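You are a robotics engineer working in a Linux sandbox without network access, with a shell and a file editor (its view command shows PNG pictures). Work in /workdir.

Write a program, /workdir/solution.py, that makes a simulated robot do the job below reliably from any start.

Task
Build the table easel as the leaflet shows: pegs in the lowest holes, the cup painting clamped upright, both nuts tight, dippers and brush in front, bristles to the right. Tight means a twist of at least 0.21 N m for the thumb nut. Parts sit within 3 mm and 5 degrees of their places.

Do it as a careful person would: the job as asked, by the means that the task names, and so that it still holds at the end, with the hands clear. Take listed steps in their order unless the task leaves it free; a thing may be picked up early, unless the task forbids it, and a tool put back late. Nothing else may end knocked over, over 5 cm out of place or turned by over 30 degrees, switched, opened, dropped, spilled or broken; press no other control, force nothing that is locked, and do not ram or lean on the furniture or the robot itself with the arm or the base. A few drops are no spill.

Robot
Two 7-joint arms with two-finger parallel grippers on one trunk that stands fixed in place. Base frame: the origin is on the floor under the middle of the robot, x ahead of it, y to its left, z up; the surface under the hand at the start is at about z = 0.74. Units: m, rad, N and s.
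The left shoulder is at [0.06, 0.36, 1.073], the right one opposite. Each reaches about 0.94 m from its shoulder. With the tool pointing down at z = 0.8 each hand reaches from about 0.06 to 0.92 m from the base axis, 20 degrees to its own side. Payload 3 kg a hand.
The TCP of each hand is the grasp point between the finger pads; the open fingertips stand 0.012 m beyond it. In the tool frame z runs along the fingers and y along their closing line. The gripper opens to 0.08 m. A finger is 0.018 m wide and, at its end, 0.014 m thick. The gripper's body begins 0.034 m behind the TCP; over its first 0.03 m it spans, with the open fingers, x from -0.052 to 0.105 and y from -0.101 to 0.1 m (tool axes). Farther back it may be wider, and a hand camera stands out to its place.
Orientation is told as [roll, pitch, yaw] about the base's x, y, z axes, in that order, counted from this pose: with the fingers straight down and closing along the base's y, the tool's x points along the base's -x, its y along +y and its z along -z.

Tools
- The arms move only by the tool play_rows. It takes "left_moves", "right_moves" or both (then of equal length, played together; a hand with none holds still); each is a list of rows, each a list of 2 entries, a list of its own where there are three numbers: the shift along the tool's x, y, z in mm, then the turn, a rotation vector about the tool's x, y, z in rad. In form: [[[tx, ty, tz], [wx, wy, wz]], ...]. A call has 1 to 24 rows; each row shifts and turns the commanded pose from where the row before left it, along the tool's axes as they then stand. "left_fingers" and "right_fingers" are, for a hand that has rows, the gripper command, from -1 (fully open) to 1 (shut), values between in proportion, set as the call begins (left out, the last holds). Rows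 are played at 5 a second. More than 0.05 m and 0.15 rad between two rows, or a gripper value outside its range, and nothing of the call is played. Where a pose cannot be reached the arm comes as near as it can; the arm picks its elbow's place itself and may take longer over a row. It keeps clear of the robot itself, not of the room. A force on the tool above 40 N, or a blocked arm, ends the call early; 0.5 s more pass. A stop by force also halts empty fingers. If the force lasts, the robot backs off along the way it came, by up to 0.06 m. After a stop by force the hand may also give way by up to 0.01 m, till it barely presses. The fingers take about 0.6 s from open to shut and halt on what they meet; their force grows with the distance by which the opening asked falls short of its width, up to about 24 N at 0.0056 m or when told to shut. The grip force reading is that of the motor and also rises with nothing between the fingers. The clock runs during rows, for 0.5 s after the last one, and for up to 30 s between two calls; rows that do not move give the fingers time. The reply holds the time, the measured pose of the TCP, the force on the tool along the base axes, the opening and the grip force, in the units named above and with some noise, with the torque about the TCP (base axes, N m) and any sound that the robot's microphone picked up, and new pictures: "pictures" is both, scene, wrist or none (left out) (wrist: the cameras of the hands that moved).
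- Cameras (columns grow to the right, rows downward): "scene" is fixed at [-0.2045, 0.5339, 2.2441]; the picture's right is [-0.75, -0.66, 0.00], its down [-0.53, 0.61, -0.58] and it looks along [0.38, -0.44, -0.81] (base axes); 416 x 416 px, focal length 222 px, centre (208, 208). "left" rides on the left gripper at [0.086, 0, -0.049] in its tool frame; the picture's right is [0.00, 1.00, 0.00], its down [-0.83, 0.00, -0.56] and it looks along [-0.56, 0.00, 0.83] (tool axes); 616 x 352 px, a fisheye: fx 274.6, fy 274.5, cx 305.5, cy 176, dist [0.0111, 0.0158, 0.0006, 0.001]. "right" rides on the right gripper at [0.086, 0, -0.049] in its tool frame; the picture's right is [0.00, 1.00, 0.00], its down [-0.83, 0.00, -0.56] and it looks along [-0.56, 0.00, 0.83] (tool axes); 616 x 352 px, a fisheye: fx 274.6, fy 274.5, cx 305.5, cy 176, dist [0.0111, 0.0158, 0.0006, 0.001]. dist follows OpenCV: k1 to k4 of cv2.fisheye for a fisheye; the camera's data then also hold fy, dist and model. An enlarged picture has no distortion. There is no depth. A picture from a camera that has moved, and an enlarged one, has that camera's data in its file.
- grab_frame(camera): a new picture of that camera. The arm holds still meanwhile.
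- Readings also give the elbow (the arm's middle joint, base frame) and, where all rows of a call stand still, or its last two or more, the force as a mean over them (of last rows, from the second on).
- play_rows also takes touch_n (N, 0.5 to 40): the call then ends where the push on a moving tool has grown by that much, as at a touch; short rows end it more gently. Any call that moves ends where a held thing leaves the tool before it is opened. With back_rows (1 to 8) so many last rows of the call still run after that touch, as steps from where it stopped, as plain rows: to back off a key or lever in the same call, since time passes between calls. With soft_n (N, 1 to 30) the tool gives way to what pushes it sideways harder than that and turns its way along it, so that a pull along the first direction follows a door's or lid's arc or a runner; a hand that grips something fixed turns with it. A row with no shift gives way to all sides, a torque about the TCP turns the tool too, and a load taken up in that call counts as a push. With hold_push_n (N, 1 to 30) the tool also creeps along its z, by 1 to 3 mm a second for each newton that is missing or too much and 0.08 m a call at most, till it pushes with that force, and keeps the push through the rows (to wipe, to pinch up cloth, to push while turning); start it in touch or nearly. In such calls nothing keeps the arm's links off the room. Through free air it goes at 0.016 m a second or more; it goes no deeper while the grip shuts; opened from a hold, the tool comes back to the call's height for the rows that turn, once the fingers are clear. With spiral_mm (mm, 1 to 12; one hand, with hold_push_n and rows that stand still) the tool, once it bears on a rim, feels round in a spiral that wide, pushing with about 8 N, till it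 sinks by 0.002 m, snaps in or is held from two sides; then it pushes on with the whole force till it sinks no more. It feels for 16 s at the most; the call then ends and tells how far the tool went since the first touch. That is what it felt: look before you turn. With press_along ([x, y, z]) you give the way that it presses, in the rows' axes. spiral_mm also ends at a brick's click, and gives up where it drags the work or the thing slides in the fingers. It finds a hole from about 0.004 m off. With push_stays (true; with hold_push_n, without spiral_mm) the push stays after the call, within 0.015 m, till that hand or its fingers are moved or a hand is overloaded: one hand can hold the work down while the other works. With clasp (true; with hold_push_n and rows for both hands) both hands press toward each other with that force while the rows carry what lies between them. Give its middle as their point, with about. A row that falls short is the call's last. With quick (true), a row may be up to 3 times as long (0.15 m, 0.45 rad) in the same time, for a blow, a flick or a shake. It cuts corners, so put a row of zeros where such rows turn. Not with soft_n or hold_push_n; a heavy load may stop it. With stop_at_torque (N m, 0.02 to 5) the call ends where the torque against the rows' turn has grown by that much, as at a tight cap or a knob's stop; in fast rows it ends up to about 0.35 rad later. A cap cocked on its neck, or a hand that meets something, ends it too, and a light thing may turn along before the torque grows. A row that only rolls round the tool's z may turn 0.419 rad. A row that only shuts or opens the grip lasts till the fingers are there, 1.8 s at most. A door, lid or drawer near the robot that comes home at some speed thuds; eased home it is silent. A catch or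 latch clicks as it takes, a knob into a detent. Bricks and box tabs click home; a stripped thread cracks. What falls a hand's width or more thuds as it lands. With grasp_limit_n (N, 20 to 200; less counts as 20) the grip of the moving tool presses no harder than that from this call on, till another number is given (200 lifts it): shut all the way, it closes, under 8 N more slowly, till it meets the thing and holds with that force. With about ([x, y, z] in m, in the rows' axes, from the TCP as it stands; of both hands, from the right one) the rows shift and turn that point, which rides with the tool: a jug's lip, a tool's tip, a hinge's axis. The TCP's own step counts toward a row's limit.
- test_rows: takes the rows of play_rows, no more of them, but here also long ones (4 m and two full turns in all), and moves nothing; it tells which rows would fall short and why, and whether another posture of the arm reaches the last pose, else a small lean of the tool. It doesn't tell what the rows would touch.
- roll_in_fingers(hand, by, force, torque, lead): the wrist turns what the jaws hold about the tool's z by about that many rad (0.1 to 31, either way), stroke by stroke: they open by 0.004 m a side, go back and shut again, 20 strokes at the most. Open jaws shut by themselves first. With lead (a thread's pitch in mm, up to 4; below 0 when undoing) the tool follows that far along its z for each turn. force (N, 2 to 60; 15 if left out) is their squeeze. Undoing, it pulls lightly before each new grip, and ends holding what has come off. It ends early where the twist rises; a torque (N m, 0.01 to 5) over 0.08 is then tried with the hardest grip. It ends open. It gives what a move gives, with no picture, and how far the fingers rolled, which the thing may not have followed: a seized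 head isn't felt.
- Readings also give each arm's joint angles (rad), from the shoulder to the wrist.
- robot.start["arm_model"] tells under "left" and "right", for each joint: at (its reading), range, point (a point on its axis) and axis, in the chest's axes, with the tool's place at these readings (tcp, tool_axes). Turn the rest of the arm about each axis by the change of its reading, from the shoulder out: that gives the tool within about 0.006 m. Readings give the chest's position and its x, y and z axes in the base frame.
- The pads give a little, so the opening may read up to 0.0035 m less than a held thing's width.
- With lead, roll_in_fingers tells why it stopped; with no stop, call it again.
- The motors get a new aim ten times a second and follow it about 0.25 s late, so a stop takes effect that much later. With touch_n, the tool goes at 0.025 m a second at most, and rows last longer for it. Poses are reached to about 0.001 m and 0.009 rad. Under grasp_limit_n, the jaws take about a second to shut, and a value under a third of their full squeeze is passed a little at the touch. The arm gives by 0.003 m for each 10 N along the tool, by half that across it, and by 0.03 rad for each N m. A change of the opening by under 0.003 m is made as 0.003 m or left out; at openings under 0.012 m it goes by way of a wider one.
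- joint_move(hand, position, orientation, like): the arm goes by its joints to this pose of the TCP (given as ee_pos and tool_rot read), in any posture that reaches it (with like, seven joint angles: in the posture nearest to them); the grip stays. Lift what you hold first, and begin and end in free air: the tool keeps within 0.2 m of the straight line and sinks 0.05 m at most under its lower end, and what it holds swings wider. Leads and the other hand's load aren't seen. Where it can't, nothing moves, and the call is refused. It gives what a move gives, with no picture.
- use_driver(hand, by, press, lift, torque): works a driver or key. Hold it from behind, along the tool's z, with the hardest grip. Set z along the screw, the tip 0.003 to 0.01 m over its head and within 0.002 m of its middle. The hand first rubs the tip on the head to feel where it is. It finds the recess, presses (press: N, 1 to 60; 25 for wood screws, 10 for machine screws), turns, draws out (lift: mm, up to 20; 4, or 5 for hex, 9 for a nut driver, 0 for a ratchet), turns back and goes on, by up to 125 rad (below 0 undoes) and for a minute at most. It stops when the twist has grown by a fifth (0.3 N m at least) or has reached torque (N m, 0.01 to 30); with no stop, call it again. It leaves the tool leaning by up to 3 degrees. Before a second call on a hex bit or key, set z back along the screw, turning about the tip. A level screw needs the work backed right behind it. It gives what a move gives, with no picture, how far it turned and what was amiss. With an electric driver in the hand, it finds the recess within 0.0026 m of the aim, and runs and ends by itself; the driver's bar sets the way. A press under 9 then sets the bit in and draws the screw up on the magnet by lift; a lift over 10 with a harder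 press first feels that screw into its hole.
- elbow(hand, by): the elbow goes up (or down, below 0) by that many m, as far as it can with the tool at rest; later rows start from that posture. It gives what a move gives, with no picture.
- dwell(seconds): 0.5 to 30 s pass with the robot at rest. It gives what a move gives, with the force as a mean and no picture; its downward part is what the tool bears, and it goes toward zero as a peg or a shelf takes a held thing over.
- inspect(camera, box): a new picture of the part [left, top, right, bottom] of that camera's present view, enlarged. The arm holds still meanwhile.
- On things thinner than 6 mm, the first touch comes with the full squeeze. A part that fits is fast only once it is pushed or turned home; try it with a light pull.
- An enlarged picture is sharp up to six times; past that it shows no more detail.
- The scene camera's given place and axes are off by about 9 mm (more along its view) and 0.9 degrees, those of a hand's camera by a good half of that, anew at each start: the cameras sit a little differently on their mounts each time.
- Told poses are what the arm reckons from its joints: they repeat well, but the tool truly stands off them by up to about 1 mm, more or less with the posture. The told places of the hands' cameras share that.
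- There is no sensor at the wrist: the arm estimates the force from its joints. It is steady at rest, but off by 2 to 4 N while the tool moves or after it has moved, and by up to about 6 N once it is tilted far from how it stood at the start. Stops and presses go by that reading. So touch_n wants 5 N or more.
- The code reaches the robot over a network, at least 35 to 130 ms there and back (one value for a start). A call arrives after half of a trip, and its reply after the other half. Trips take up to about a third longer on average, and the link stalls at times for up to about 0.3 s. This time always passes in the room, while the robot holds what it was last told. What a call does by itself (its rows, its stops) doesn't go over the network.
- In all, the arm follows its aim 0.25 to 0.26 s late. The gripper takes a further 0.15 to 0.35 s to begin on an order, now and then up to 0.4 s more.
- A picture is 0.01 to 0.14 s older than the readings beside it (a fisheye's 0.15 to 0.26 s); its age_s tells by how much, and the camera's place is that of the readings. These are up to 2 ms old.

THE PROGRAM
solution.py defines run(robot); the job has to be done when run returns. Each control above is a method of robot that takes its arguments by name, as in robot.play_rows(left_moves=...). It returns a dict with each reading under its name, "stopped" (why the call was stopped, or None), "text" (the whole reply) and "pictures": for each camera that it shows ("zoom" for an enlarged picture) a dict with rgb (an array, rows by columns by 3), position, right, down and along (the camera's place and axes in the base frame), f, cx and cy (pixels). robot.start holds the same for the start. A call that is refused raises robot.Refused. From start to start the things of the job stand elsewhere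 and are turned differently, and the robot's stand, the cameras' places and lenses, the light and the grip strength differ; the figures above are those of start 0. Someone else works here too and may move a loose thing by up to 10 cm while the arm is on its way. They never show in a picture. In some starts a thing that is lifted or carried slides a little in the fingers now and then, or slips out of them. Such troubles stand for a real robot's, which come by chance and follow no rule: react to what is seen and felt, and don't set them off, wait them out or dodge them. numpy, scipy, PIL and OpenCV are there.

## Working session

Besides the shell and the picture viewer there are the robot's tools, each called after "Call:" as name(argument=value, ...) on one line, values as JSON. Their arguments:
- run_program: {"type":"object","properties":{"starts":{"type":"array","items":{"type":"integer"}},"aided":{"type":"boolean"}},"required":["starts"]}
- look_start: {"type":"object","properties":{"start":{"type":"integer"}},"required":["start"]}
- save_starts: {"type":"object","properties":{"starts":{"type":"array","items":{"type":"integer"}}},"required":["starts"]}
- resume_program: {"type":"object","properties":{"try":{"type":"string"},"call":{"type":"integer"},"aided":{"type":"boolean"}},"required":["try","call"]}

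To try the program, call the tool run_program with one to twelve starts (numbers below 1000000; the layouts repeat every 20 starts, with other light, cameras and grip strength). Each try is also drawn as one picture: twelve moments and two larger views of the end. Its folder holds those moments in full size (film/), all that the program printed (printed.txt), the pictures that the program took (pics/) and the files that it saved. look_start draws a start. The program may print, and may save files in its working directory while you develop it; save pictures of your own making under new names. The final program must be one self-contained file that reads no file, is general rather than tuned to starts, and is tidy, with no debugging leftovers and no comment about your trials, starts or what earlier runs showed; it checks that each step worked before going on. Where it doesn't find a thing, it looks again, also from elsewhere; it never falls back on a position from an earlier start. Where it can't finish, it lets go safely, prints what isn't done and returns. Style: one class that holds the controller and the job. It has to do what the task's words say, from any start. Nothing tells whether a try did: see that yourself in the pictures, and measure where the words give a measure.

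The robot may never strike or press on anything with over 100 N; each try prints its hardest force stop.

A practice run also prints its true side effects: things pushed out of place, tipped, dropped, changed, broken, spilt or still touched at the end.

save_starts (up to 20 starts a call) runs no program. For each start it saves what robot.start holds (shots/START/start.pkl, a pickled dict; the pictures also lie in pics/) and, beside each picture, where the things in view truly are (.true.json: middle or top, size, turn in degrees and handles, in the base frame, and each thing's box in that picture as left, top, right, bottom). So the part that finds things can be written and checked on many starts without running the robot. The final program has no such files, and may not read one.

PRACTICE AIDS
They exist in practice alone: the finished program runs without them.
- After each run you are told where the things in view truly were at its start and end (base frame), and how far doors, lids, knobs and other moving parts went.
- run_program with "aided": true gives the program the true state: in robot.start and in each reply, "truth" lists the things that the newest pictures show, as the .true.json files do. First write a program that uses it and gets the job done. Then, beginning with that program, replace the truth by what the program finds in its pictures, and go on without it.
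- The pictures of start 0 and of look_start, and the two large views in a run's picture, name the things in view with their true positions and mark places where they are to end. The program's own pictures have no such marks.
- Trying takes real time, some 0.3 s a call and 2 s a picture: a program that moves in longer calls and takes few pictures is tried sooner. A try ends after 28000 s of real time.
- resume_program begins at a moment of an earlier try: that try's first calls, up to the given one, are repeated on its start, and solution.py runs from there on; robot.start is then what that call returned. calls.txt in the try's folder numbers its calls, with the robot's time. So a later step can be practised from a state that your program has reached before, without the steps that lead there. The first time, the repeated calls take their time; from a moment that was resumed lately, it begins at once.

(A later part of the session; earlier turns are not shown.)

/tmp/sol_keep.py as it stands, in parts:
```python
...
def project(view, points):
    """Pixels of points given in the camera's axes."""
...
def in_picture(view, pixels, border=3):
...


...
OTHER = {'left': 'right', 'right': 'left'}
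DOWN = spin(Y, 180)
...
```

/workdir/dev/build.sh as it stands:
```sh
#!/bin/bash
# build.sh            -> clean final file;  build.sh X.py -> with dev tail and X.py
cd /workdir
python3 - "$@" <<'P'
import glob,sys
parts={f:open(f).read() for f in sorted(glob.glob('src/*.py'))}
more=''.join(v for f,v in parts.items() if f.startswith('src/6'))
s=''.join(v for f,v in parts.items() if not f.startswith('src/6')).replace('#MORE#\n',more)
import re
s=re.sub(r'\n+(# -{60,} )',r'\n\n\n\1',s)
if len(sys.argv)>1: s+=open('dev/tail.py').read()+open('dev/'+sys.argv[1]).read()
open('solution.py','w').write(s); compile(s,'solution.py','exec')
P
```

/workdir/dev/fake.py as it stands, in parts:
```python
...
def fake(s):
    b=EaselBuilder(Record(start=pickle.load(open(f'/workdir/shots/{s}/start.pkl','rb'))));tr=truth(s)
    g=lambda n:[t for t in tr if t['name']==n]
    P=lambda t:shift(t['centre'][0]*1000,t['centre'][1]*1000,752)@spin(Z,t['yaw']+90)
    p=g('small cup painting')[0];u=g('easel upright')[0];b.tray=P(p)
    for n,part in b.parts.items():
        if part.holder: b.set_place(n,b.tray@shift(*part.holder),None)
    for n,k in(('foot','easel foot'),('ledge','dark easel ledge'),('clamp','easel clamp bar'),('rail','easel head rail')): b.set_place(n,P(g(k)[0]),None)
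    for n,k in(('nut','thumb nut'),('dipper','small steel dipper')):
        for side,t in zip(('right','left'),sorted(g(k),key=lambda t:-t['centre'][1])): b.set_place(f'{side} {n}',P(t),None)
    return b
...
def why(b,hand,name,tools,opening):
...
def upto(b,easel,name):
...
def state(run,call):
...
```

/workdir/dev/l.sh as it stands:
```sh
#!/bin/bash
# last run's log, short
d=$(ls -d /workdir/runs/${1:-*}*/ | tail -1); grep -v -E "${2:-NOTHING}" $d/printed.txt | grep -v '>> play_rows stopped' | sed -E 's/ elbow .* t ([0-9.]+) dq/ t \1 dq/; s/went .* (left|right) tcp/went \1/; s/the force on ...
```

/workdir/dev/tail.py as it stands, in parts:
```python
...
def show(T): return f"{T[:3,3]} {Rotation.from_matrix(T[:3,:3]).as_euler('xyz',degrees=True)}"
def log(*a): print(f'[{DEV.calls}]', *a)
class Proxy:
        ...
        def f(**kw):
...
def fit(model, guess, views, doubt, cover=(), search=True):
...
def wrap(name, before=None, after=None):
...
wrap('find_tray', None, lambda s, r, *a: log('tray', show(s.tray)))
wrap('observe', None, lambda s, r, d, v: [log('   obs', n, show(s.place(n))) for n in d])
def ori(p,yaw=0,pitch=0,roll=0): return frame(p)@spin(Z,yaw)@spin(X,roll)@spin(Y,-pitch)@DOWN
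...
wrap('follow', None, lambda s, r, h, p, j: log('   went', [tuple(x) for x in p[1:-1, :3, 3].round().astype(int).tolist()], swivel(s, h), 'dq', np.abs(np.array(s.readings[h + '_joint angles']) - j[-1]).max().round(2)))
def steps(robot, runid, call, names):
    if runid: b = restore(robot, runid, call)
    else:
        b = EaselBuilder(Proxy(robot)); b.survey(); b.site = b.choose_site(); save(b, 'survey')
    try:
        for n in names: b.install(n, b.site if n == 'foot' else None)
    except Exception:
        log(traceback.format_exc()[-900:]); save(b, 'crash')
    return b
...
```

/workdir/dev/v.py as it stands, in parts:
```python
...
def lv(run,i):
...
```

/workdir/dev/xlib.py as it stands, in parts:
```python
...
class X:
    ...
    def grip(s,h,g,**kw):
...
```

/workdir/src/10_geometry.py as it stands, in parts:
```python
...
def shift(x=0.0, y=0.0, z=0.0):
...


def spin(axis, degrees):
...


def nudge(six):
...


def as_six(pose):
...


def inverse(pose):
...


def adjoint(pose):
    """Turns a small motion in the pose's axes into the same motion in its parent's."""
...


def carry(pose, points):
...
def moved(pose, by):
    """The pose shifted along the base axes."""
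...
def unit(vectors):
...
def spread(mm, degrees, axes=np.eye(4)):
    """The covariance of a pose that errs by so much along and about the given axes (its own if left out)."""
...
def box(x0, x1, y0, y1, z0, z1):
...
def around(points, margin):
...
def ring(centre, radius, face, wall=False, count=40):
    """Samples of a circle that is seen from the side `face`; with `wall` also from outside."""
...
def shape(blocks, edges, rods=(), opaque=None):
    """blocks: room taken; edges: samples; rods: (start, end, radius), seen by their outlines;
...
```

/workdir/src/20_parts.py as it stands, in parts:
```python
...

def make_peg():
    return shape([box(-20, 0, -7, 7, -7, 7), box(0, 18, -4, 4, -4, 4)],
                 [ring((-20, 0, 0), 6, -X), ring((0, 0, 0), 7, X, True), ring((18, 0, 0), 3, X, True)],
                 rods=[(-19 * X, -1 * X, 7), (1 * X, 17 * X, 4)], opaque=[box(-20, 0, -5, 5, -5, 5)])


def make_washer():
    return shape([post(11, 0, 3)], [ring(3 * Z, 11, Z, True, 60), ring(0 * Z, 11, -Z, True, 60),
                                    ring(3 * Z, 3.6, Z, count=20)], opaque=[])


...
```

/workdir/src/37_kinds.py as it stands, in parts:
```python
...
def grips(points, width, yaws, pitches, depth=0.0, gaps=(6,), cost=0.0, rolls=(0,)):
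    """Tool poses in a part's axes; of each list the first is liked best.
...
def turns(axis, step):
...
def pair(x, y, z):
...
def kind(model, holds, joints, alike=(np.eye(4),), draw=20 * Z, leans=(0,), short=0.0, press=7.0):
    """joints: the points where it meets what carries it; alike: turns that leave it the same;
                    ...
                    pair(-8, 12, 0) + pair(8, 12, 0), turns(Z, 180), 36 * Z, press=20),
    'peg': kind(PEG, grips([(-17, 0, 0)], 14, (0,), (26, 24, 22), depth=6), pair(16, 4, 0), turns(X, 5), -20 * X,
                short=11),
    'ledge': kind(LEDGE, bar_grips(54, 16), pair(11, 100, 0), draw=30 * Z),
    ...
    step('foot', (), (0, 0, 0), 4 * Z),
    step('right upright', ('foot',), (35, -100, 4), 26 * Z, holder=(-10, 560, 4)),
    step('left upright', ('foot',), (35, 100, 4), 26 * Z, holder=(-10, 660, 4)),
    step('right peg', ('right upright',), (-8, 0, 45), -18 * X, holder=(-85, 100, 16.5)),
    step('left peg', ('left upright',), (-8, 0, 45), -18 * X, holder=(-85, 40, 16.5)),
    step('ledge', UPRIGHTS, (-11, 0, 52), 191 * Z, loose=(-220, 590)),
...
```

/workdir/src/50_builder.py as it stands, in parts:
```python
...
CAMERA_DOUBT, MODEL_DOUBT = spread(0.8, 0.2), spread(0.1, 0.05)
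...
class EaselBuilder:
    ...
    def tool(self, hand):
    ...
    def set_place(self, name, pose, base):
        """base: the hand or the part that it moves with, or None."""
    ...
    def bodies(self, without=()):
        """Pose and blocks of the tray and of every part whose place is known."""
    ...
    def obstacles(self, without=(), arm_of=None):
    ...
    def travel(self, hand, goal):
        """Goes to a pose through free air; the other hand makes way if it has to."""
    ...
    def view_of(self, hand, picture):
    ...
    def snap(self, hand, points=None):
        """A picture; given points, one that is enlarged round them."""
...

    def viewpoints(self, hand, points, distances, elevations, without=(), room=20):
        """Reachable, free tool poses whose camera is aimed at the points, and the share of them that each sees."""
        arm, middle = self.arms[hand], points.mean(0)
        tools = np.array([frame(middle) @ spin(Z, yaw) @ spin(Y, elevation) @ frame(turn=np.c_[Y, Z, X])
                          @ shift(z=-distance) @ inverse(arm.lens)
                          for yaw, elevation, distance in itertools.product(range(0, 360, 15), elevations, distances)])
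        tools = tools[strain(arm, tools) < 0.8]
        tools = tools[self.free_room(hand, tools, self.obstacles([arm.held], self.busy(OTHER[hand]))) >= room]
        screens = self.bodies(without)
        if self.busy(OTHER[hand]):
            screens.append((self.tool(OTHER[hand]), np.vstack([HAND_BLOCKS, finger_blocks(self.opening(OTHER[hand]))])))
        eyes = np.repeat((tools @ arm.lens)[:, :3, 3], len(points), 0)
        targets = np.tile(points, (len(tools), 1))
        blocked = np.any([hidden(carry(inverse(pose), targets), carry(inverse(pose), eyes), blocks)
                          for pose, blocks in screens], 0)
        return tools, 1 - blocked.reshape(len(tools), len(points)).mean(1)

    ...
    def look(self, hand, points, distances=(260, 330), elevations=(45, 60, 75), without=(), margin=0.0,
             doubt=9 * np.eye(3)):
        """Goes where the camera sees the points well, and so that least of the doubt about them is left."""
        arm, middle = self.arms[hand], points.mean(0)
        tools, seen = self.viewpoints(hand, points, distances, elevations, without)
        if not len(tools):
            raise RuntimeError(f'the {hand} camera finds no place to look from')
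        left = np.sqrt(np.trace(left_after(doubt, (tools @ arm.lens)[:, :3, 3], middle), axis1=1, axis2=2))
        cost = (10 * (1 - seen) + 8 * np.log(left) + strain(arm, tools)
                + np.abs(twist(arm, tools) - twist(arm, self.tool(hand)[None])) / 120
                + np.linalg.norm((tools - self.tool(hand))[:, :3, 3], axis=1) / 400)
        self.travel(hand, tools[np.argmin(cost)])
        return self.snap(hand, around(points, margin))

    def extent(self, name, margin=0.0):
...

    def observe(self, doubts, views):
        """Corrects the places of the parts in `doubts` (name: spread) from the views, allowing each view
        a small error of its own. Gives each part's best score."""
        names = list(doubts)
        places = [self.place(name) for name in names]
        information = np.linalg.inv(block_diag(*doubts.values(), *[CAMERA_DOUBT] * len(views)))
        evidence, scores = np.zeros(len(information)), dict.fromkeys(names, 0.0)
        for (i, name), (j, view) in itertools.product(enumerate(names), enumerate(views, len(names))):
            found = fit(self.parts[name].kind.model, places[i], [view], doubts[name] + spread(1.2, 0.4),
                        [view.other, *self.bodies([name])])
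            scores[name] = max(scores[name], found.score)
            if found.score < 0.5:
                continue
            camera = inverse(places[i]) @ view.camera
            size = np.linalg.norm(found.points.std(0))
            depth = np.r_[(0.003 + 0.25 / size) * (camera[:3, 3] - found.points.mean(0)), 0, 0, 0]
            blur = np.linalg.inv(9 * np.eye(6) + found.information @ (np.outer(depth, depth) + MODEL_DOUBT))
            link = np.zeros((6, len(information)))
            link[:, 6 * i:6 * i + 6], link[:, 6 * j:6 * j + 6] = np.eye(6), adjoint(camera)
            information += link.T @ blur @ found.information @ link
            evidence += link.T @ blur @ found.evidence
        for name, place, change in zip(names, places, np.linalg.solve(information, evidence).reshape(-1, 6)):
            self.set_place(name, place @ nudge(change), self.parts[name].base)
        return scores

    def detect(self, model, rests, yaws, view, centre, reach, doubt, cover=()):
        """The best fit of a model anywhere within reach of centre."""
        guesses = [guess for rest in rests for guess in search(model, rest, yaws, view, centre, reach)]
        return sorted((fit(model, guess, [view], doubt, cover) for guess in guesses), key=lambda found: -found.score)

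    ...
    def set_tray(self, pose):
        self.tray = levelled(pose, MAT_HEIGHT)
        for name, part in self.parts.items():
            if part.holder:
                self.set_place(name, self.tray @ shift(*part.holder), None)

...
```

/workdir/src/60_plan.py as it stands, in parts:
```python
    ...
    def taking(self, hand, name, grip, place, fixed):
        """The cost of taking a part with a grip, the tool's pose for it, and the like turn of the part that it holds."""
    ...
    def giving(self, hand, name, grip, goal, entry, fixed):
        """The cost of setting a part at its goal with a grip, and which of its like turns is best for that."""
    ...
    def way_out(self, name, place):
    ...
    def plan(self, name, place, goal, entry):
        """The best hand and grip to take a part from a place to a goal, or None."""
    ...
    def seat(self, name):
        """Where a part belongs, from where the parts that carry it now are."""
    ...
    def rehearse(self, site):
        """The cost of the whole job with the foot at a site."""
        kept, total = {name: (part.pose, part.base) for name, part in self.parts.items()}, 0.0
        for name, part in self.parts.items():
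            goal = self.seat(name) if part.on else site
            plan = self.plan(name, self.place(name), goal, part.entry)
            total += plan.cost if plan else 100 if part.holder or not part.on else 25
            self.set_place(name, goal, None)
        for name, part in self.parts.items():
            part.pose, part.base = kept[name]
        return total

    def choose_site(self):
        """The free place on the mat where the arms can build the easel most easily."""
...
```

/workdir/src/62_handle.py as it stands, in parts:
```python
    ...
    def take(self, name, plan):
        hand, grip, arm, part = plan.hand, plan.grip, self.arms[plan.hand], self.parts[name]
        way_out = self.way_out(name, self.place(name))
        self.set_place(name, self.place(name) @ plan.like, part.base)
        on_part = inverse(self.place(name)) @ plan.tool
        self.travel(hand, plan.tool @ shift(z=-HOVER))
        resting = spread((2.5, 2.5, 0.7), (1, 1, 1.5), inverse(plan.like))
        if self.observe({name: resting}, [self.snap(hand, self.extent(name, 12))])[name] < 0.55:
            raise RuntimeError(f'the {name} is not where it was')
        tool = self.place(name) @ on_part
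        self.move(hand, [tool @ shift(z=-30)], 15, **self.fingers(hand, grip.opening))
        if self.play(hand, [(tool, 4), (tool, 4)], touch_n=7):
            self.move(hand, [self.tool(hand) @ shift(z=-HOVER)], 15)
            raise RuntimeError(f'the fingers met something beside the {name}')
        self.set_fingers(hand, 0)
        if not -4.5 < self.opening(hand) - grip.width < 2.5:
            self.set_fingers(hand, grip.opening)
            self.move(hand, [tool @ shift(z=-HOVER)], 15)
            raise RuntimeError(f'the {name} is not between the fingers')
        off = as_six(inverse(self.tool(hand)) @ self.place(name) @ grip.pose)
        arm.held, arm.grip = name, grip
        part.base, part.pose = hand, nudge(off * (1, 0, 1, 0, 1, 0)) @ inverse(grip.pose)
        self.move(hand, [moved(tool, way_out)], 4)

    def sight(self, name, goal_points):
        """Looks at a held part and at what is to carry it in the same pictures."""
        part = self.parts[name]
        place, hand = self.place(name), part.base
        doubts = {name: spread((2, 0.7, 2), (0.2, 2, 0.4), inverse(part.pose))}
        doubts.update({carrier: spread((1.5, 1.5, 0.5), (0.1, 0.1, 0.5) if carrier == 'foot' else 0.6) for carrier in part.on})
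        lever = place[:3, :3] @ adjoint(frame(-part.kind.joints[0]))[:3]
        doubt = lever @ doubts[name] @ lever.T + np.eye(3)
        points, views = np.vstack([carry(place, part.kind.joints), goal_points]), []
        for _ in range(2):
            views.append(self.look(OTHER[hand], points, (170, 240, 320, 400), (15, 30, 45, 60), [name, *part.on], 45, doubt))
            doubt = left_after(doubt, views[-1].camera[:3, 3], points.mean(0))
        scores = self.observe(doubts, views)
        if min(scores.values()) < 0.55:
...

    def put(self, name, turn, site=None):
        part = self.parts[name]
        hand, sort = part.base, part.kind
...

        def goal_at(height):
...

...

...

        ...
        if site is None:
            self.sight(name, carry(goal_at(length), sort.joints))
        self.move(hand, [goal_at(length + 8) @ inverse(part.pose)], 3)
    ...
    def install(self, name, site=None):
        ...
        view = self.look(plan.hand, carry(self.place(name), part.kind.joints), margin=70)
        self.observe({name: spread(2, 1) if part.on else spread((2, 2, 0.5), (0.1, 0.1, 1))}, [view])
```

View /tmp/a.png

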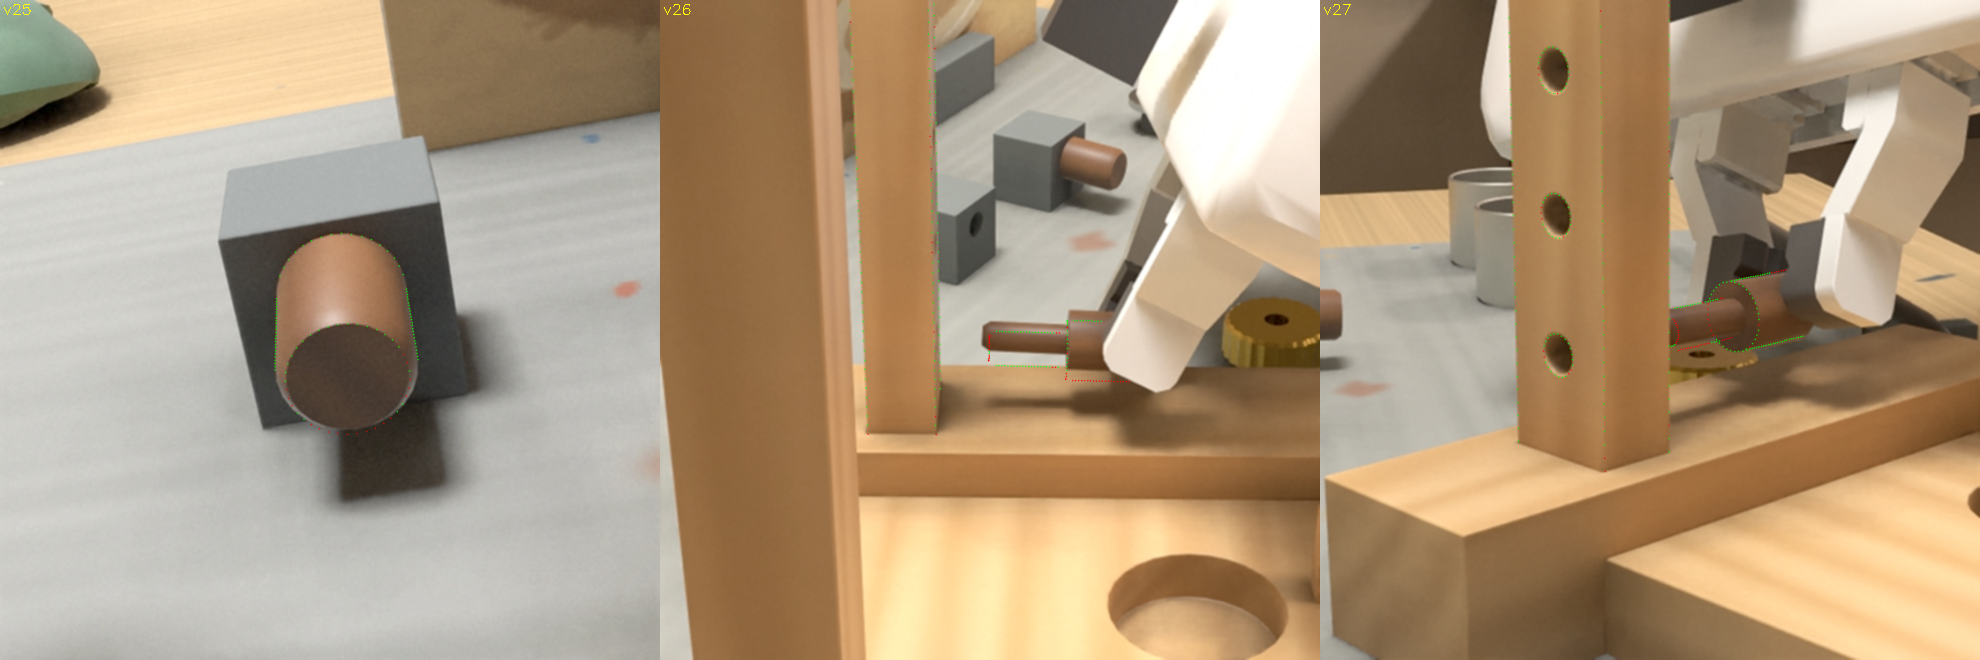

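```bash
cd /workdir; cat > /tmp/t1.py <<'P'
exec(open('/workdir/dev/v.py').read().split("if __name__")[0])
v=lv('020',26);f=v.fits[0];T=f['guess']
c=project(v,carry(inverse(v.camera)@T,np.array([0,0,0.])))
x,y=c.astype(int);im=v.image[y-50:y+40,x-110:x+70]
d=np.linalg.norm(v.camera[:3,3]-T[:3,3]);print(v.f,d,v.f/d*8)
v2=lv('020',27);c=project(v2,carry(inverse(v2.camera)@v2.fits[1]['pose'],np.array([8,0,45.])));x,y=c.astype(int);im2=v2.image[y-45:y+45,x-30:x+150]
cv2.imwrite('/tmp/a.png',cv2.resize((np.vstack([im,im2])[...,::-1]**1.5*255).astype(np.uint8),None,fx=8,fy=8,interpolation=cv2.INTER_CUBIC))
print(v2.f/np.linalg.norm(v2.camera[:3,3]-carry(v2.fits[1]['pose'],[8,0,45.]))*8)
P
python3 /tmp/t1.py
```

```text
1651.4 412.09762897255405 32.05842274059741
42.28005328222377
```

View /tmp/a.png

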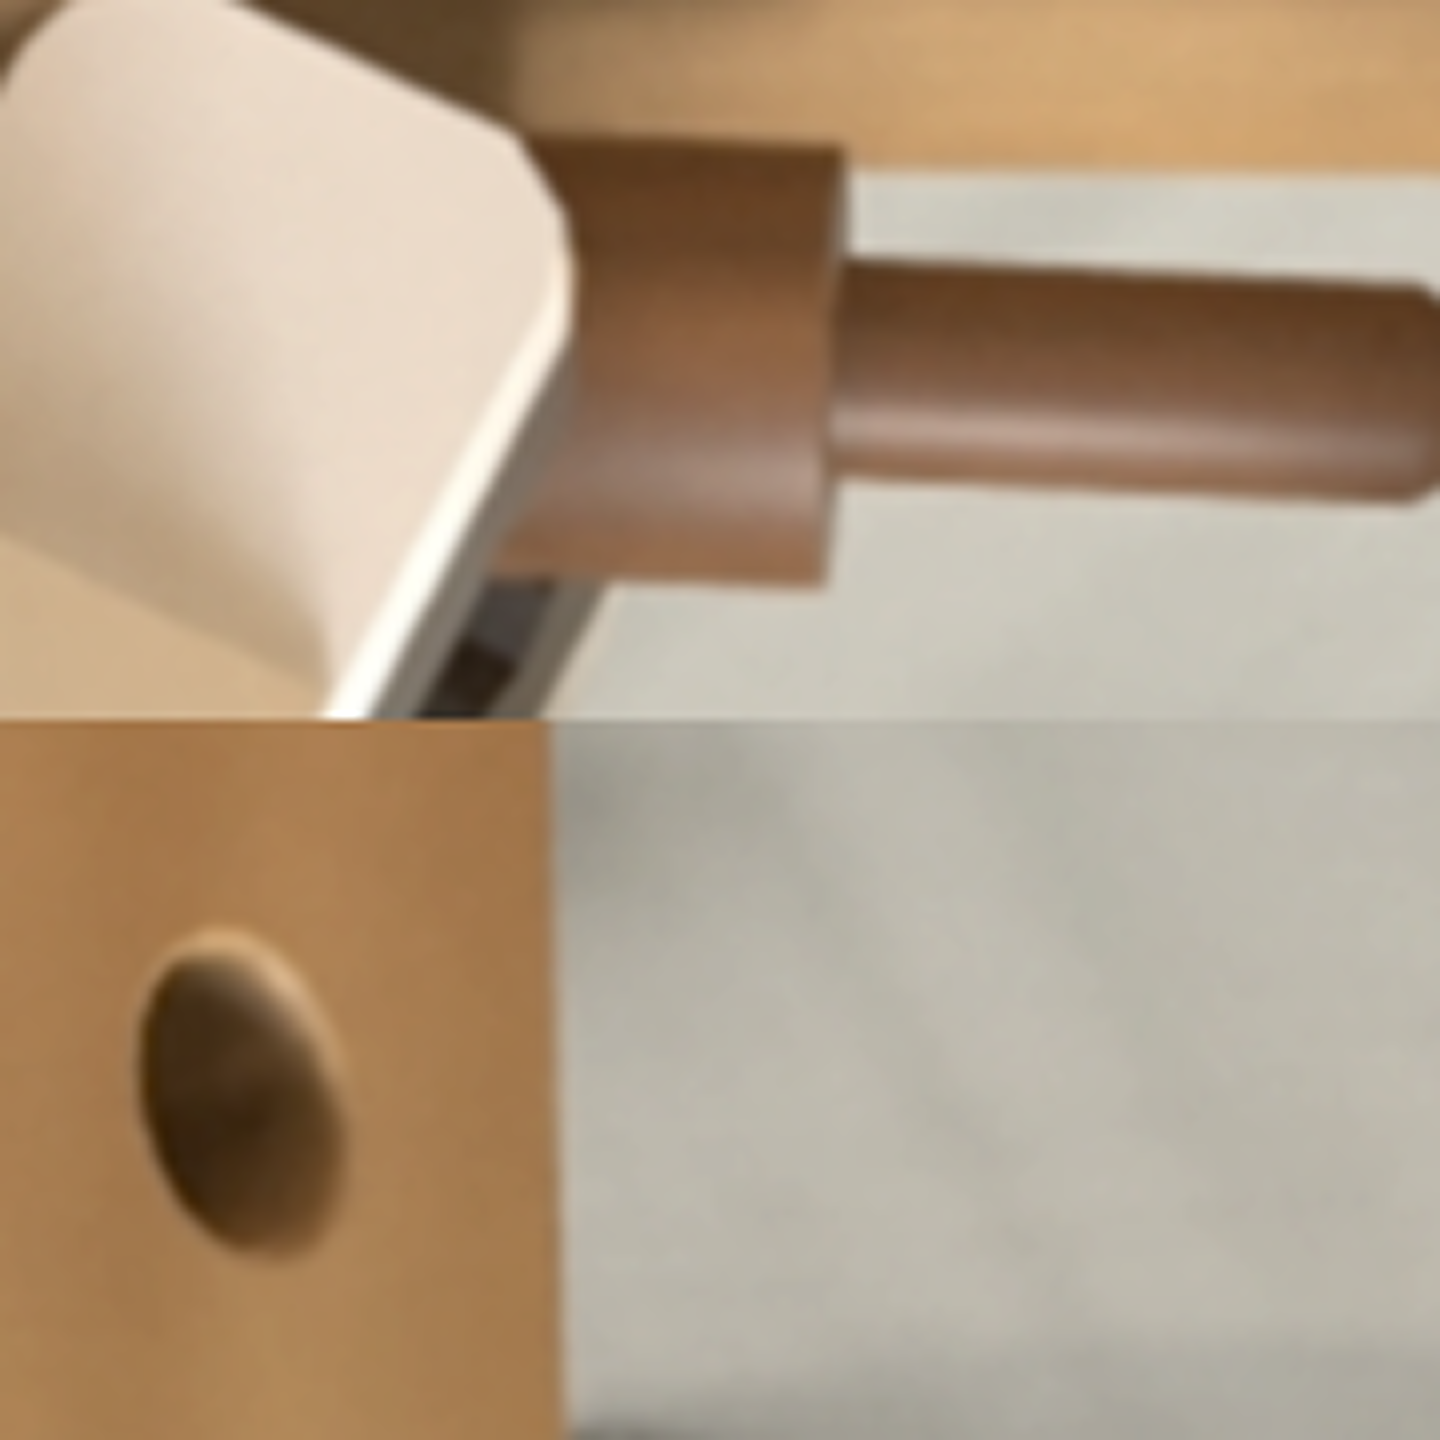

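```bash
cd /workdir; python3 - <<'P'
def sub(f,a,b):
    s=open(f).read(); assert s.count(a)==1,(f,a,s.count(a))
    open(f,'w').write(s.replace(a,b))
def between(f,a,b,new):
    s=open(f).read(); i=s.index(a); j=s.index(b,i); open(f,'w').write(s[:i]+new+s[j:])
between('src/20_parts.py','def make_peg','def make_washer','''def make_peg():
    return shape([box(-18, 0, -7, 7, -7, 7), box(0, 20, -3.5, 3.5, -3.5, 3.5)],
                 [ring((-18, 0, 0), 6, -X), ring((0, 0, 0), 7, X, True), ring((20, 0, 0), 2.4, X, True, 16)],
                 rods=[(-17 * X, -0.5 * X, 7), (0.5 * X, 18.5 * X, 3.5)],
                 opaque=[box(-18, 0, -5, 5, -5, 5), box(-17, -1, -6.6, 6.6, -2, 2), box(-17, -1, -2, 2, -6.6, 6.6)])


''')
k='src/37_kinds.py'
sub(k,"grips([(-17, 0, 0)], 14, (0,), (26, 24, 22), depth=6), pair(16, 4, 0), turns(X, 5), -20 * X,\n                short=11)","grips([(-16, 0, 0)], 14, (0,), (26, 24, 22), depth=6), pair(18, 3, 0), turns(X, 5), -23 * X,\n                short=12)")
s=open(k).read()
s=s.replace("-18 * X, holder=(-85, 100, 16.5))","-20 * X, holder=shift(-84, 100, 16) @ spin(Y, -3))").replace("-18 * X, holder=(-85, 40, 16.5))","-20 * X, holder=shift(-84, 40, 16) @ spin(Y, -3))")
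s=s.replace("holder=(","holder=shift(");open(k,'w').write(s)
b='src/50_builder.py'
sub(b,"            if part.holder:\n                self.set_place(name, self.tray @ shift(*part.holder), None)","            if part.holder is not None:\n                self.set_place(name, self.tray @ part.holder, None)")
sub('src/60_plan.py',"100 if part.holder or not part.on else 25","100 if part.loose is None else 25")
sub('dev/fake.py',"if part.holder: b.set_place(n,b.tray@shift(*part.holder),None)","if part.holder is not None: b.set_place(n,b.tray@part.holder,None)")
between(b,"    def observe(","    def detect(",'''    def observe(self, names, doubt, view):
        """Corrects the places of parts from a view, which is allowed a small error of its own.
        doubt: their joint covariance. Gives the parts that were seen and the doubt that is left."""
        places, seen = [self.place(name) for name in names], set()
        information = np.linalg.inv(block_diag(doubt, CAMERA_DOUBT))
        evidence = np.zeros(len(information))
        for i, (name, place) in enumerate(zip(names, places)):
            own = slice(6 * i, 6 * i + 6)
            found = fit(self.parts[name].kind.model, place, [view], doubt[own, own] + spread(1.2, 0.4),
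                        [view.other, *self.bodies([name])])
            if found.score < 0.55:
                continue
            seen.add(name)
            camera = inverse(place) @ view.camera
            size = np.linalg.norm(found.points.std(0))
            depth = np.r_[(0.003 + 0.25 / size) * (camera[:3, 3] - found.points.mean(0)), 0, 0, 0]
            blur = np.linalg.inv(9 * np.eye(6) + found.information @ (np.outer(depth, depth) + MODEL_DOUBT))
            link = np.zeros((6, len(information)))
            link[:, own], link[:, -6:] = np.eye(6), adjoint(camera)
            information += link.T @ blur @ found.information @ link
            evidence += link.T @ blur @ found.evidence
        doubt = np.linalg.inv(information)
        for name, place, change in zip(names, places, (doubt @ evidence).reshape(-1, 6)):
            self.set_place(name, place @ nudge(change), self.parts[name].base)
        return seen, doubt[:-6, :-6]

''')
sub(b,"             doubt=9 * np.eye(3)):","             doubt=9 * np.eye(3), unlike=()):")
sub(b,"        self.travel(hand, tools[np.argmin(cost)])\n        return self.snap","""        for view in unlike:
            cost += 8 * (unit(middle - (tools @ arm.lens)[:, :3, 3]) @ unit(middle - view.camera[:3, 3]) > 0.95)
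        self.travel(hand, tools[np.argmin(cost)])
        return self.snap""")
h='src/62_handle.py'
sub(h,"if self.observe({name: resting}, [self.snap(hand, self.extent(name, 12))])[name] < 0.55:","if not self.observe([name], resting, self.snap(hand, self.extent(name, 12)))[0]:")
sub(h,"self.observe({name: spread(2, 1) if part.on else spread((2, 2, 0.5), (0.1, 0.1, 1))}, [view])","self.observe([name], spread(2, 1) if part.on else spread((2, 2, 0.5), (0.1, 0.1, 1)), view)")
between(h,"    def sight(","    def put(",'''    def gap_doubt(self, names, doubt, points):
        """The doubt (3 x 3) about where points of the first part are, counted from the nearest of the others."""
        places, total = [self.place(name) for name in names], 0
        for point in points:
            link = np.zeros((3, len(names), 6))
            nearest = 1 + np.argmin([np.linalg.norm(place[:3, 3] - point) for place in places[1:]])
            for i, sign in ((0, 1), (nearest, -1)):
                link[:, i] = sign * adjoint(moved(places[i], -point))[:3]
            total = total + link.reshape(3, -1) @ doubt @ link.reshape(3, -1).T
        return total / len(points)

    def sight(self, name, goal):
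        """Looks at a held part and at what is to carry it in the same pictures, till it is sure how they lie."""
        part, names = self.parts[name], [name, *self.parts[name].on]
        doubt = block_diag(spread((2, 0.7, 2), (0.2, 2, 0.4), inverse(part.pose)),
                           *(spread((1.5, 1.5, 0.5), (0.1, 0.1, 0.5) if other == 'foot' else 0.6) for other in part.on))
        joints, way = carry(self.place(name), part.kind.joints), unit(goal[:3, :3] @ part.entry)
        points, views, seen = np.vstack([joints, carry(goal, part.kind.joints)]), [], set()
        if self.sees(part.base, points):
            seen, doubt = self.observe(names, doubt, self.snap(part.base, around(points, 30)))
        for _ in range(4):
            gap = self.gap_doubt(names, doubt, joints)
            if len(seen) == len(names) and np.trace(gap) - 0.8 * way @ gap @ way < (0.5 + 0.15 * len(views)) ** 2:
                return
            views.append(self.look(OTHER[part.base], points, (170, 240, 320, 400), (15, 30, 45, 60), names, 45, gap, views))
            more, doubt = self.observe(names, doubt, views[-1])
            seen |= more
        if len(seen) < len(names):
            raise RuntimeError(f'the {min(set(names) - seen)} is not where it should be')

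''')
sub(h,"self.sight(name, carry(goal_at(length), sort.joints))","self.sight(name, goal_at(length))")
sub(b,"    def viewpoints(",'''    def sees(self, hand, points):
        arm = self.arms[hand]
        whole = self.view_of(hand, arm.picture)
        return in_picture(whole, project(whole, carry(inverse(self.tool(hand) @ arm.lens), points))).all()

    def viewpoints(''')
sub('dev/tail.py',"wrap('observe', None, lambda s, r, d, v: [log('   obs', n, show(s.place(n))) for n in d])","wrap('observe', None, lambda s, r, n, d, v: [log('   obs', k, show(s.place(k))) for k in n])\nwrap('gap_doubt', None, lambda s, r, n, d, p: log('   gap', np.sqrt(np.diag(r)), 'off', as_six(inverse(s.seat(n[0])) @ s.place(n[0]))[:3]))")
P
cat > dev/x.py <<'P'
def run(robot):
    steps(robot,'019',111,['right peg','left peg'], lambda b: [b.set_place(n, b.tray @ b.parts[n].holder, None) for n in ('left peg', 'right peg')])
P
sed -i 's/^def steps(robot, runid, call, names):/def steps(robot, runid, call, names, prep=None):/; s/^    try:\n        for n in names/XX/' dev/tail.py
python3 - <<'P'
s=open('/workdir/dev/tail.py').read()
s=s.replace("    try:\n        for n in names","    if prep: prep(b)\n    try:\n        for n in names");open('/workdir/dev/tail.py','w').write(s)
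P
dev/build.sh x.py
```

```text
(no output)
```

Call:
resume_program(try="019_start3", call=111)

```text
start 3: the program ran to its end; ended at 207 s after 0 calls; force stops 0; side effects: none; picture: runs/021_start3/film.png
truly, at the start (base frame, m): easel foot middle [0.693, -0.003, 0.771], turned 88.0 degrees; easel upright middle [0.889, 0.367, 0.877], turned -91.0 degrees; ledge peg middle [0.808, -0.192, 0.768], turned -91.0 degrees; thick washer middle [0.806, -0.322, 0.763], turned -91.0 degrees; small steel dipper middle [0.721, -0.321, 0.767], turned -91.0 degrees; easel upright middle [0.887, 0.267, 0.877], turned -91.0 degrees; ledge peg middle [0.807, -0.252, 0.768], turned -91.0 degrees; thick washer middle [0.806, -0.382, 0.763], turned -91.0 degrees; small steel dipper middle [0.721, -0.381, 0.767], turned -91.0 degrees; dark easel ledge middle [0.599, 0.353, 0.76], turned -87.0 degrees; small cup painting middle [0.891, -0.293, 0.817], turned -91.0 degrees; easel clamp bar middle [0.745, 0.331, 0.761], turned 85.0 degrees; easel head rail middle [0.821, 0.303, 0.758], turned -91.0 degrees; black study brush middle [0.642, -0.28, 0.768], turned -91.0 degrees; thumb nut middle [0.706, -0.18, 0.76], turned 99.0 degrees; thumb nut middle [0.708, -0.258, 0.76], turned -137.0 degrees
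truly, at the end (base frame, m): easel foot middle [0.68, -0.001, 0.771], turned -62.0 degrees; easel upright middle [0.663, 0.104, 0.877], turned 118.0 degrees; ledge peg middle [0.808, -0.192, 0.768], turned -91.0 degrees; thick washer middle [0.806, -0.322, 0.763], turned -91.0 degrees; small steel dipper middle [0.721, -0.321, 0.767], turned -91.0 degrees; easel upright middle [0.758, -0.072, 0.877], turned -62.0 degrees; ledge peg middle [0.807, -0.252, 0.768], turned -91.0 degrees; thick washer middle [0.806, -0.382, 0.763], turned -91.0 degrees; small steel dipper middle [0.721, -0.381, 0.767], turned -91.0 degrees; dark easel ledge middle [0.599, 0.353, 0.759], turned -87.0 degrees; small cup painting middle [0.891, -0.293, 0.817], turned -91.0 degrees; easel clamp bar middle [0.745, 0.331, 0.761], turned 85.0 degrees; easel head rail middle [0.821, 0.303, 0.758], turned -91.0 degrees; black study brush middle [0.642, -0.28, 0.768], turned -91.0 degrees; thumb nut middle [0.706, -0.18, 0.76], turned 99.0 degrees; thumb nut middle [0.708, -0.258, 0.76], turned -137.0 degrees
[111] Traceback (most recent call last):
  File "solution.py", line 1342, in steps
    for n in names: b.install(n, b.site if n == 'foot' else None)
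                    ~~~~~~~~~^^^^^^^^^^^^^^^^^^^^^^^^^^^^^^^^^^^^
  File "solution.py", line 1296, in g
    r = f(self, *a, **k)
  File "solution.py", line 1245, in install
    self.take(name, plan)
    ~~~~~~~~~^^^^^^^^^^^^
  File "solution.py", line 1295, in g
    if before: before(self, *a, **k)
               ~~~~~~^^^^^^^^^^^^^^^
  File "solution.py", line 1327, in <lambda>
    wrap('take', lambda s, n, p: log('TAKE', n, p.hand, f'{p.cost:.1f}', show(p.tool @ DOWN), 'opening', p.grip.opening))
                                                ^^^^^^
AttributeError: 'NoneType' object has no attribute 'hand'

[111] === STATE crash robot time 206.8 real 1
```

```bash
cd /workdir; dev/l.sh
```

```text
[111] Traceback (most recent call last):
  File "solution.py", line 1342, in steps
    for n in names: b.install(n, b.site if n == 'foot' else None)
                    ~~~~~~~~~^^^^^^^^^^^^^^^^^^^^^^^^^^^^^^^^^^^^
  File "solution.py", line 1296, in g
    r = f(self, *a, **k)
  File "solution.py", line 1245, in install
    self.take(name, plan)
    ~~~~~~~~~^^^^^^^^^^^^
  File "solution.py", line 1295, in g
    if before: before(self, *a, **k)
               ~~~~~~^^^^^^^^^^^^^^^
  File "solution.py", line 1327, in <lambda>
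    wrap('take', lambda s, n, p: log('TAKE', n, p.hand, f'{p.cost:.1f}', show(p.tool @ DOWN), 'opening', p.grip.opening))
                                                ^^^^^^
AttributeError: 'NoneType' object has no attribute 'hand'

[111] === STATE crash robot time 206.8 real 1
```

```bash
cd /workdir; cat > /tmp/t2.py <<'P'
exec(open('/workdir/dev/fake.py').read())
b=state('019',111)
for n in ('right peg','left peg'): b.set_place(n,b.tray@b.parts[n].holder,None)
for n in ('right peg','left peg'):
  for x in (-14,-16):
    for pitch in (14,18,22,26,30,34):
        g=grips([(x,0,0)],14,(0,),(pitch,),depth=6)[0]
        print(n,x,pitch,'take',why(b,'right',n,(b.place(n)@g.pose)[None],26),'| give',why(b,'right',n,(b.seat(n)@shift(-12)@g.pose)[None],26))
P
python3 /tmp/t2.py
```

```text
right peg -14 14 take strain 0.00 [(0.8, 'body2', 'right upright'), (1.0, 'body1', 'right upright'), (2.6, 'fing', 'tray'), (2.6, 'fing', 'tray')] | give strain 0.00 [(-11.9, 'blackbox', 'right upright'), (9.2, 'link7', 'right upright')]
right peg -14 18 take strain 0.00 [(0.8, 'body2', 'right upright'), (1.0, 'body1', 'right upright'), (2.4, 'fing', 'tray'), (2.4, 'fing', 'tray')] | give strain 0.00 [(-7.4, 'blackbox', 'right upright')]
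right peg -14 22 take strain 0.00 [(0.8, 'body2', 'right upright'), (1.0, 'body1', 'right upright'), (2.3, 'fing', 'tray'), (2.3, 'fing', 'tray')] | give strain 0.00 [(-2.7, 'blackbox', 'right upright')]
right peg -14 26 take strain 0.20 [(0.8, 'body2', 'right upright'), (1.0, 'body1', 'right upright'), (2.2, 'fing', 'tray'), (2.2, 'fing', 'tray')] | give strain 0.20 [(2.1, 'blackbox', 'right upright')]
right peg -14 30 take strain 0.40 [(-0.5, 'camera', 'left nut'), (0.8, 'body2', 'right upright'), (1.0, 'body1', 'right upright'), (2.2, 'fing', 'tray')] | give strain 0.41 [(7.0, 'blackbox', 'right upright')]
right peg -14 34 take strain 0.59 [(-2.9, 'camera', 'left nut'), (0.8, 'body2', 'right upright'), (1.0, 'body1', 'right upright'), (1.7, 'camera', 'tray')] | give strain 0.61 []
right peg -16 14 take strain 0.00 [(0.8, 'body2', 'right upright'), (1.0, 'body1', 'right upright'), (7.7, 'bump', 'right upright')] | give strain 0.00 [(-9.9, 'blackbox', 'right upright')]
right peg -16 18 take strain 0.00 [(0.8, 'body2', 'right upright'), (1.0, 'body1', 'right upright'), (7.7, 'bump', 'right upright')] | give strain 0.00 [(-5.4, 'blackbox', 'right upright')]
right peg -16 22 take strain 0.00 [(0.8, 'body2', 'right upright'), (1.0, 'body1', 'right upright'), (7.6, 'bump', 'right upright'), (7.9, 'camera', 'left nut')] | give strain 0.00 [(-0.7, 'blackbox', 'right upright')]
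right peg -16 26 take strain 0.21 [(0.8, 'body2', 'right upright'), (1.0, 'body1', 'right upright'), (4.2, 'camera', 'left nut'), (7.7, 'bump', 'right upright')] | give strain 0.21 [(4.1, 'blackbox', 'right upright')]
right peg -16 30 take strain 0.41 [(0.8, 'body2', 'right upright'), (1.0, 'body1', 'right upright'), (1.3, 'camera', 'left nut'), (3.6, 'camera', 'tray')] | give strain 0.42 [(9.0, 'blackbox', 'right upright')]
right peg -16 34 take strain 0.60 [(-1.1, 'camera', 'left nut'), (0.8, 'body2', 'right upright'), (1.0, 'body1', 'right upright'), (1.6, 'camera', 'tray')] | give strain 0.62 []
left peg -14 14 take strain 0.00 [(2.6, 'fing', 'tray'), (2.6, 'fing', 'tray')] | give strain 0.00 [(-11.9, 'blackbox', 'left upright'), (9.2, 'link7', 'left upright')]
left peg -14 18 take strain 0.00 [(2.4, 'fing', 'tray'), (2.4, 'fing', 'tray')] | give strain 0.00 [(-7.4, 'blackbox', 'left upright')]
left peg -14 22 take strain 0.07 [(2.3, 'fing', 'tray'), (2.3, 'fing', 'tray'), (7.9, 'camera', 'right nut')] | give strain 0.00 [(-2.7, 'blackbox', 'left upright')]
left peg -14 26 take strain 0.28 [(2.2, 'fing', 'tray'), (2.2, 'fing', 'tray'), (4.6, 'camera', 'right nut')] | give strain 0.07 [(2.1, 'blackbox', 'left upright')]
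left peg -14 30 take strain 0.48 [(1.8, 'camera', 'right nut'), (2.2, 'fing', 'tray'), (2.2, 'fing', 'tray'), (9.2, 'camera', 'tray')] | give strain 0.28 [(7.0, 'blackbox', 'left upright')]
left peg -14 34 take strain 0.68 [(-0.5, 'camera', 'right nut'), (1.7, 'camera', 'tray'), (2.2, 'fing', 'tray'), (2.2, 'fing', 'tray')] | give strain 0.49 []
left peg -16 14 take strain 0.00 [] | give strain 0.00 [(-9.9, 'blackbox', 'left upright')]
left peg -16 18 take strain 0.00 [] | give strain 0.00 [(-5.4, 'blackbox', 'left upright')]
left peg -16 22 take strain 0.08 [(9.5, 'camera', 'right nut')] | give strain 0.00 [(-0.7, 'blackbox', 'left upright')]
left peg -16 26 take strain 0.29 [(6.4, 'camera', 'right nut')] | give strain 0.08 [(4.1, 'blackbox', 'left upright')]
left peg -16 30 take strain 0.49 [(3.6, 'camera', 'right nut'), (9.1, 'camera', 'tray')] | give strain 0.29 [(9.0, 'blackbox', 'left upright')]
left peg -16 34 take strain 0.69 [(1.4, 'camera', 'right nut'), (1.6, 'camera', 'tray'), (9.3, 'stalk', 'right nut')] | give strain 0.49 []
```

```bash
cd /workdir; sed -i 's/(26, 24, 22), depth=6), pair(18, 3, 0)/(23, 20, 26, 17, 14), depth=6), pair(18, 3, 0)/; s/short=12)/short=13)/' src/37_kinds.py
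cat > /tmp/t2.py <<'P'
exec(open('/workdir/dev/fake.py').read())
def rep(b,n):
    p=b.parts[n];pl=b.plan(n,b.place(n),b.seat(n),p.entry)
    if not pl: print(n,'NONE');return
    g=b.seat(n)@shift(-13)@pl.turn@pl.grip.pose
    print(n,pl.hand,'%.1f'%pl.cost,show(pl.tool@DOWN)[-22:],why(b,pl.hand,n,pl.tool[None],26),'| roll %.0f'%np.degrees(as_six(pl.turn)[3]),why(b,pl.hand,n,g[None],26))
b=state('019',111)
for n in ('right peg','left peg'): b.set_place(n,b.tray@b.parts[n].holder,None)
for n in ('right peg','left peg'): rep(b,n)
for s in range(20):
    b=fake(s);site=b.choose_site();print(s,show(inverse(b.tray)@site),b.tray[:2,3])
    upto(b,site,'right peg');rep(b,'right peg');b.set_place('right peg',b.seat('right peg'),None);rep(b,'left peg')
P
time python3 /tmp/t2.py | cut -c1-260
```

```text
right peg NONE
left peg NONE
0 [-215.  290.    0.] [0. 0. 0.] [ 886. -195.]
right peg NONE
left peg NONE
1 [-215.  290.    0.] [ 0.  0. 30.] [ 864. -322.]
right peg NONE
left peg NONE
2 [-215.  290.    0.] [ 0.  0. 15.] [ 896. -355.]
right peg NONE
left peg NONE
3 [-215.  290.    0.] [ 0.  0. 30.] [ 891. -293.]
right peg NONE
left peg NONE
4 [-215.  270.    0.] [ 0.  0. 30.] [ 868. -258.]
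right peg NONE
left peg NONE
5 [-215.  290.    0.] [0. 0. 0.] [ 886. -180.]
right peg NONE
left peg NONE
6 [-215.  310.    0.] [ 0.  0. 30.] [ 864. -332.]
right peg NONE
left peg NONE
7 [-215.  270.    0.] [ 0.  0. 30.] [ 895. -290.]
right peg NONE
left peg NONE
8 [-215.  270.    0.] [ 0.  0. 30.] [ 889. -254.]
right peg NONE
left peg NONE
9 [-215.  290.    0.] [0. 0. 0.] [ 879. -185.]
right peg NONE
left peg NONE
10 [-215.  270.    0.] [ 0.  0. 30.] [ 851. -277.]
right peg NONE
left peg NONE
11 [-215.  270.    0.] [ 0.  0. 30.] [ 893. -263.]
right peg NONE
left peg NONE
12 [-215.  310.    0.] [0. 0. 0.] [ 875. -215.]
right peg NONE
left peg NONE
13 [-215.  290.    0.] [ 0.  0. 30.] [ 878. -278.]
right peg NONE
left peg NONE
14 [-215.  290.    0.] [0. 0. 0.] [ 904. -188.]
right peg NONE
left peg NONE
15 [-215.  270.    0.] [ 0.  0. 30.] [ 869. -260.]
right peg NONE
left peg NONE
16 [-215.  370.    0.] [ 0.  0. 30.] [ 849. -399.]
right peg NONE
left peg NONE
17 [-215.  290.    0.] [ 0.  0. 30.] [ 893. -306.]
right peg NONE
left peg NONE
18 [-215.  270.    0.] [ 0.  0. 30.] [ 845. -262.]
right peg NONE
left peg NONE
19 [-215.  270.    0.] [ 0.  0. 30.] [ 876. -273.]
right peg NONE
left peg NONE
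real	3m46.802s
user	3m45.645s
sys	0m1.250s
```

```bash
cd /workdir; cat > /tmp/t3.py <<'P'
exec(open('/workdir/dev/fake.py').read())
b=state('019',111)
for n in ('right peg','left peg'): b.set_place(n,b.tray@b.parts[n].holder,None)
n='left peg';p=b.parts[n];fx=b.obstacles([n])
for g in p.kind.grips:
    t=b.place(n)@g.pose
    print(b.taking('right',n,g,b.place(n),fx)[0],b.giving('right',n,g,b.seat(n),p.entry,fx)[0],why(b,'right',n,moved(t,b.way_out(n,b.place(n)))[None],26))
print(p.entry,p.kind.draw)
P
python3 /tmp/t3.py | cut -c1-260; grep -n "peg" src/37_kinds.py
```

```text
4.475170536170201 inf strain 0.24 [(7.0, 'camera', 'brush')]
0.8393752342637844 inf strain 0.09 []
inf 6.842781927911333 strain 0.39 [(1.3, 'camera', 'brush'), (8.6, 'body1', 'left dipper')]
0.3788600313693225 inf strain 0.00 []
0.045599570878927305 inf strain 0.00 []
[-20.  -0.  -0.] [-23.  -0.  -0.]
41:    'peg': kind(PEG, grips([(-16, 0, 0)], 14, (0,), (23, 20, 26, 17, 14), depth=6), pair(18, 3, 0), turns(X, 5), -23 * X,
70:    step('right peg', ('right upright',), (-8, 0, 45), -20 * X, holder=shift(-84, 100, 16) @ spin(Y, -3)),
71:    step('left peg', ('left upright',), (-8, 0, 45), -20 * X, holder=shift(-84, 40, 16) @ spin(Y, -3)),
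```

```bash
cd /workdir; cat > /tmp/t3.py <<'P'
exec(open('/workdir/dev/fake.py').read())
b=state('019',111)
for n in ('right peg','left peg'):
  for pitch in (17,23):
    g=grips([(-16,0,0)],14,(0,),(pitch,),depth=6)[0]
    for roll in (-45,-35,-25,25,35,45):
        print(n,pitch,roll,why(b,'right',n,(b.seat(n)@shift(-13)@spin(X,roll)@g.pose)[None],26))
P
python3 /tmp/t3.py | cut -c1-260; python3 - <<'P'
import glob
print(glob.glob('/workdir/runs/019*/film/*')[:20])
P
```

```text
right peg 17 -45 strain 0.90 [(-19.9, 'body1', 'foot'), (-6.7, 'fing', 'foot'), (-4.4, 'body2', 'foot'), (-0.8, 'body1', 'tray')]
right peg 17 -35 strain 0.59 [(-4.1, 'fing', 'foot'), (-2.7, 'body1', 'foot')]
right peg 17 -25 strain 0.24 [(-0.8, 'fing', 'foot'), (-0.7, 'blackbox', 'right upright')]
right peg 17 25 strain 0.37 [(-0.7, 'blackbox', 'right upright'), (0.3, 'fing', 'foot')]
right peg 17 35 strain 0.69 [(-3.9, 'fing', 'foot')]
right peg 17 45 strain 0.97 [(-6.6, 'fing', 'foot'), (0.2, 'body1', 'tray')]
right peg 23 -45 strain 0.86 [(-22.4, 'body1', 'foot'), (-8.3, 'body2', 'foot'), (-7.2, 'fing', 'foot'), (-3.3, 'body1', 'tray')]
right peg 23 -35 strain 0.55 [(-5.6, 'body1', 'foot'), (-4.6, 'fing', 'foot')]
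right peg 23 -25 strain 0.20 [(-1.4, 'fing', 'foot'), (1.6, 'blackbox', 'right upright')]
right peg 23 25 strain 0.39 [(-0.3, 'fing', 'foot'), (1.6, 'blackbox', 'right upright')]
right peg 23 35 strain 0.71 [(-4.5, 'fing', 'foot')]
right peg 23 45 strain 0.99 [(-7.1, 'fing', 'foot'), (-2.4, 'body1', 'tray'), (8.4, 'body2', 'left nut'), (8.6, 'body1', 'room')]
left peg 17 -45 strain 0.96 [(-4.6, 'fing', 'foot')]
left peg 17 -35 strain 0.69 [(-2.0, 'fing', 'foot')]
left peg 17 -25 strain 0.38 [(-0.7, 'blackbox', 'left upright'), (1.4, 'fing', 'foot')]
left peg 17 25 strain 0.20 [(-0.7, 'blackbox', 'left upright'), (2.1, 'fing', 'foot')]
left peg 17 35 strain 0.55 [(-1.9, 'fing', 'foot'), (0.6, 'body1', 'foot')]
left peg 17 45 strain 0.86 [(-16.6, 'body1', 'foot'), (-4.6, 'fing', 'foot'), (-0.6, 'body2', 'foot'), (2.5, 'body1', 'tray')]
left peg 23 -45 strain 0.99 [(-5.1, 'fing', 'foot')]
left peg 23 -35 strain 0.72 [(-2.5, 'fing', 'foot')]
left peg 23 -25 strain 0.41 [(0.8, 'fing', 'foot'), (1.6, 'blackbox', 'left upright')]
left peg 23 25 strain 0.16 [(1.4, 'fing', 'foot'), (1.6, 'blackbox', 'left upright')]
left peg 23 35 strain 0.50 [(-2.5, 'fing', 'foot'), (-2.2, 'body1', 'foot')]
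left peg 23 45 strain 0.81 [(-19.0, 'body1', 'foot'), (-5.1, 'fing', 'foot'), (-4.3, 'body2', 'foot'), (0.0, 'body1', 'tray')]
['/workdir/runs/019_start3/film/03_42s.png', '/workdir/runs/019_start3/film/02_32s.png', '/workdir/runs/019_start3/film/06_101s.png', '/workdir/runs/019_start3/film/05_88s.png', '/workdir/runs/019_start3/film/00_0s.png', '/workdir/runs/019_start3/film/04_56s.png', '/workdir/runs/019_start3/film/09_154s.png', '/workdir/runs/019_start3/film/07_121s.png', '/workdir/runs/019_start3/film/10_187s.png', '/workdir/runs/019_start3/film/01_12s.png', '/workdir/runs/019_start3/film/11_207s.png', '/workdir/runs/019_start3/film/08_137s.png']
```

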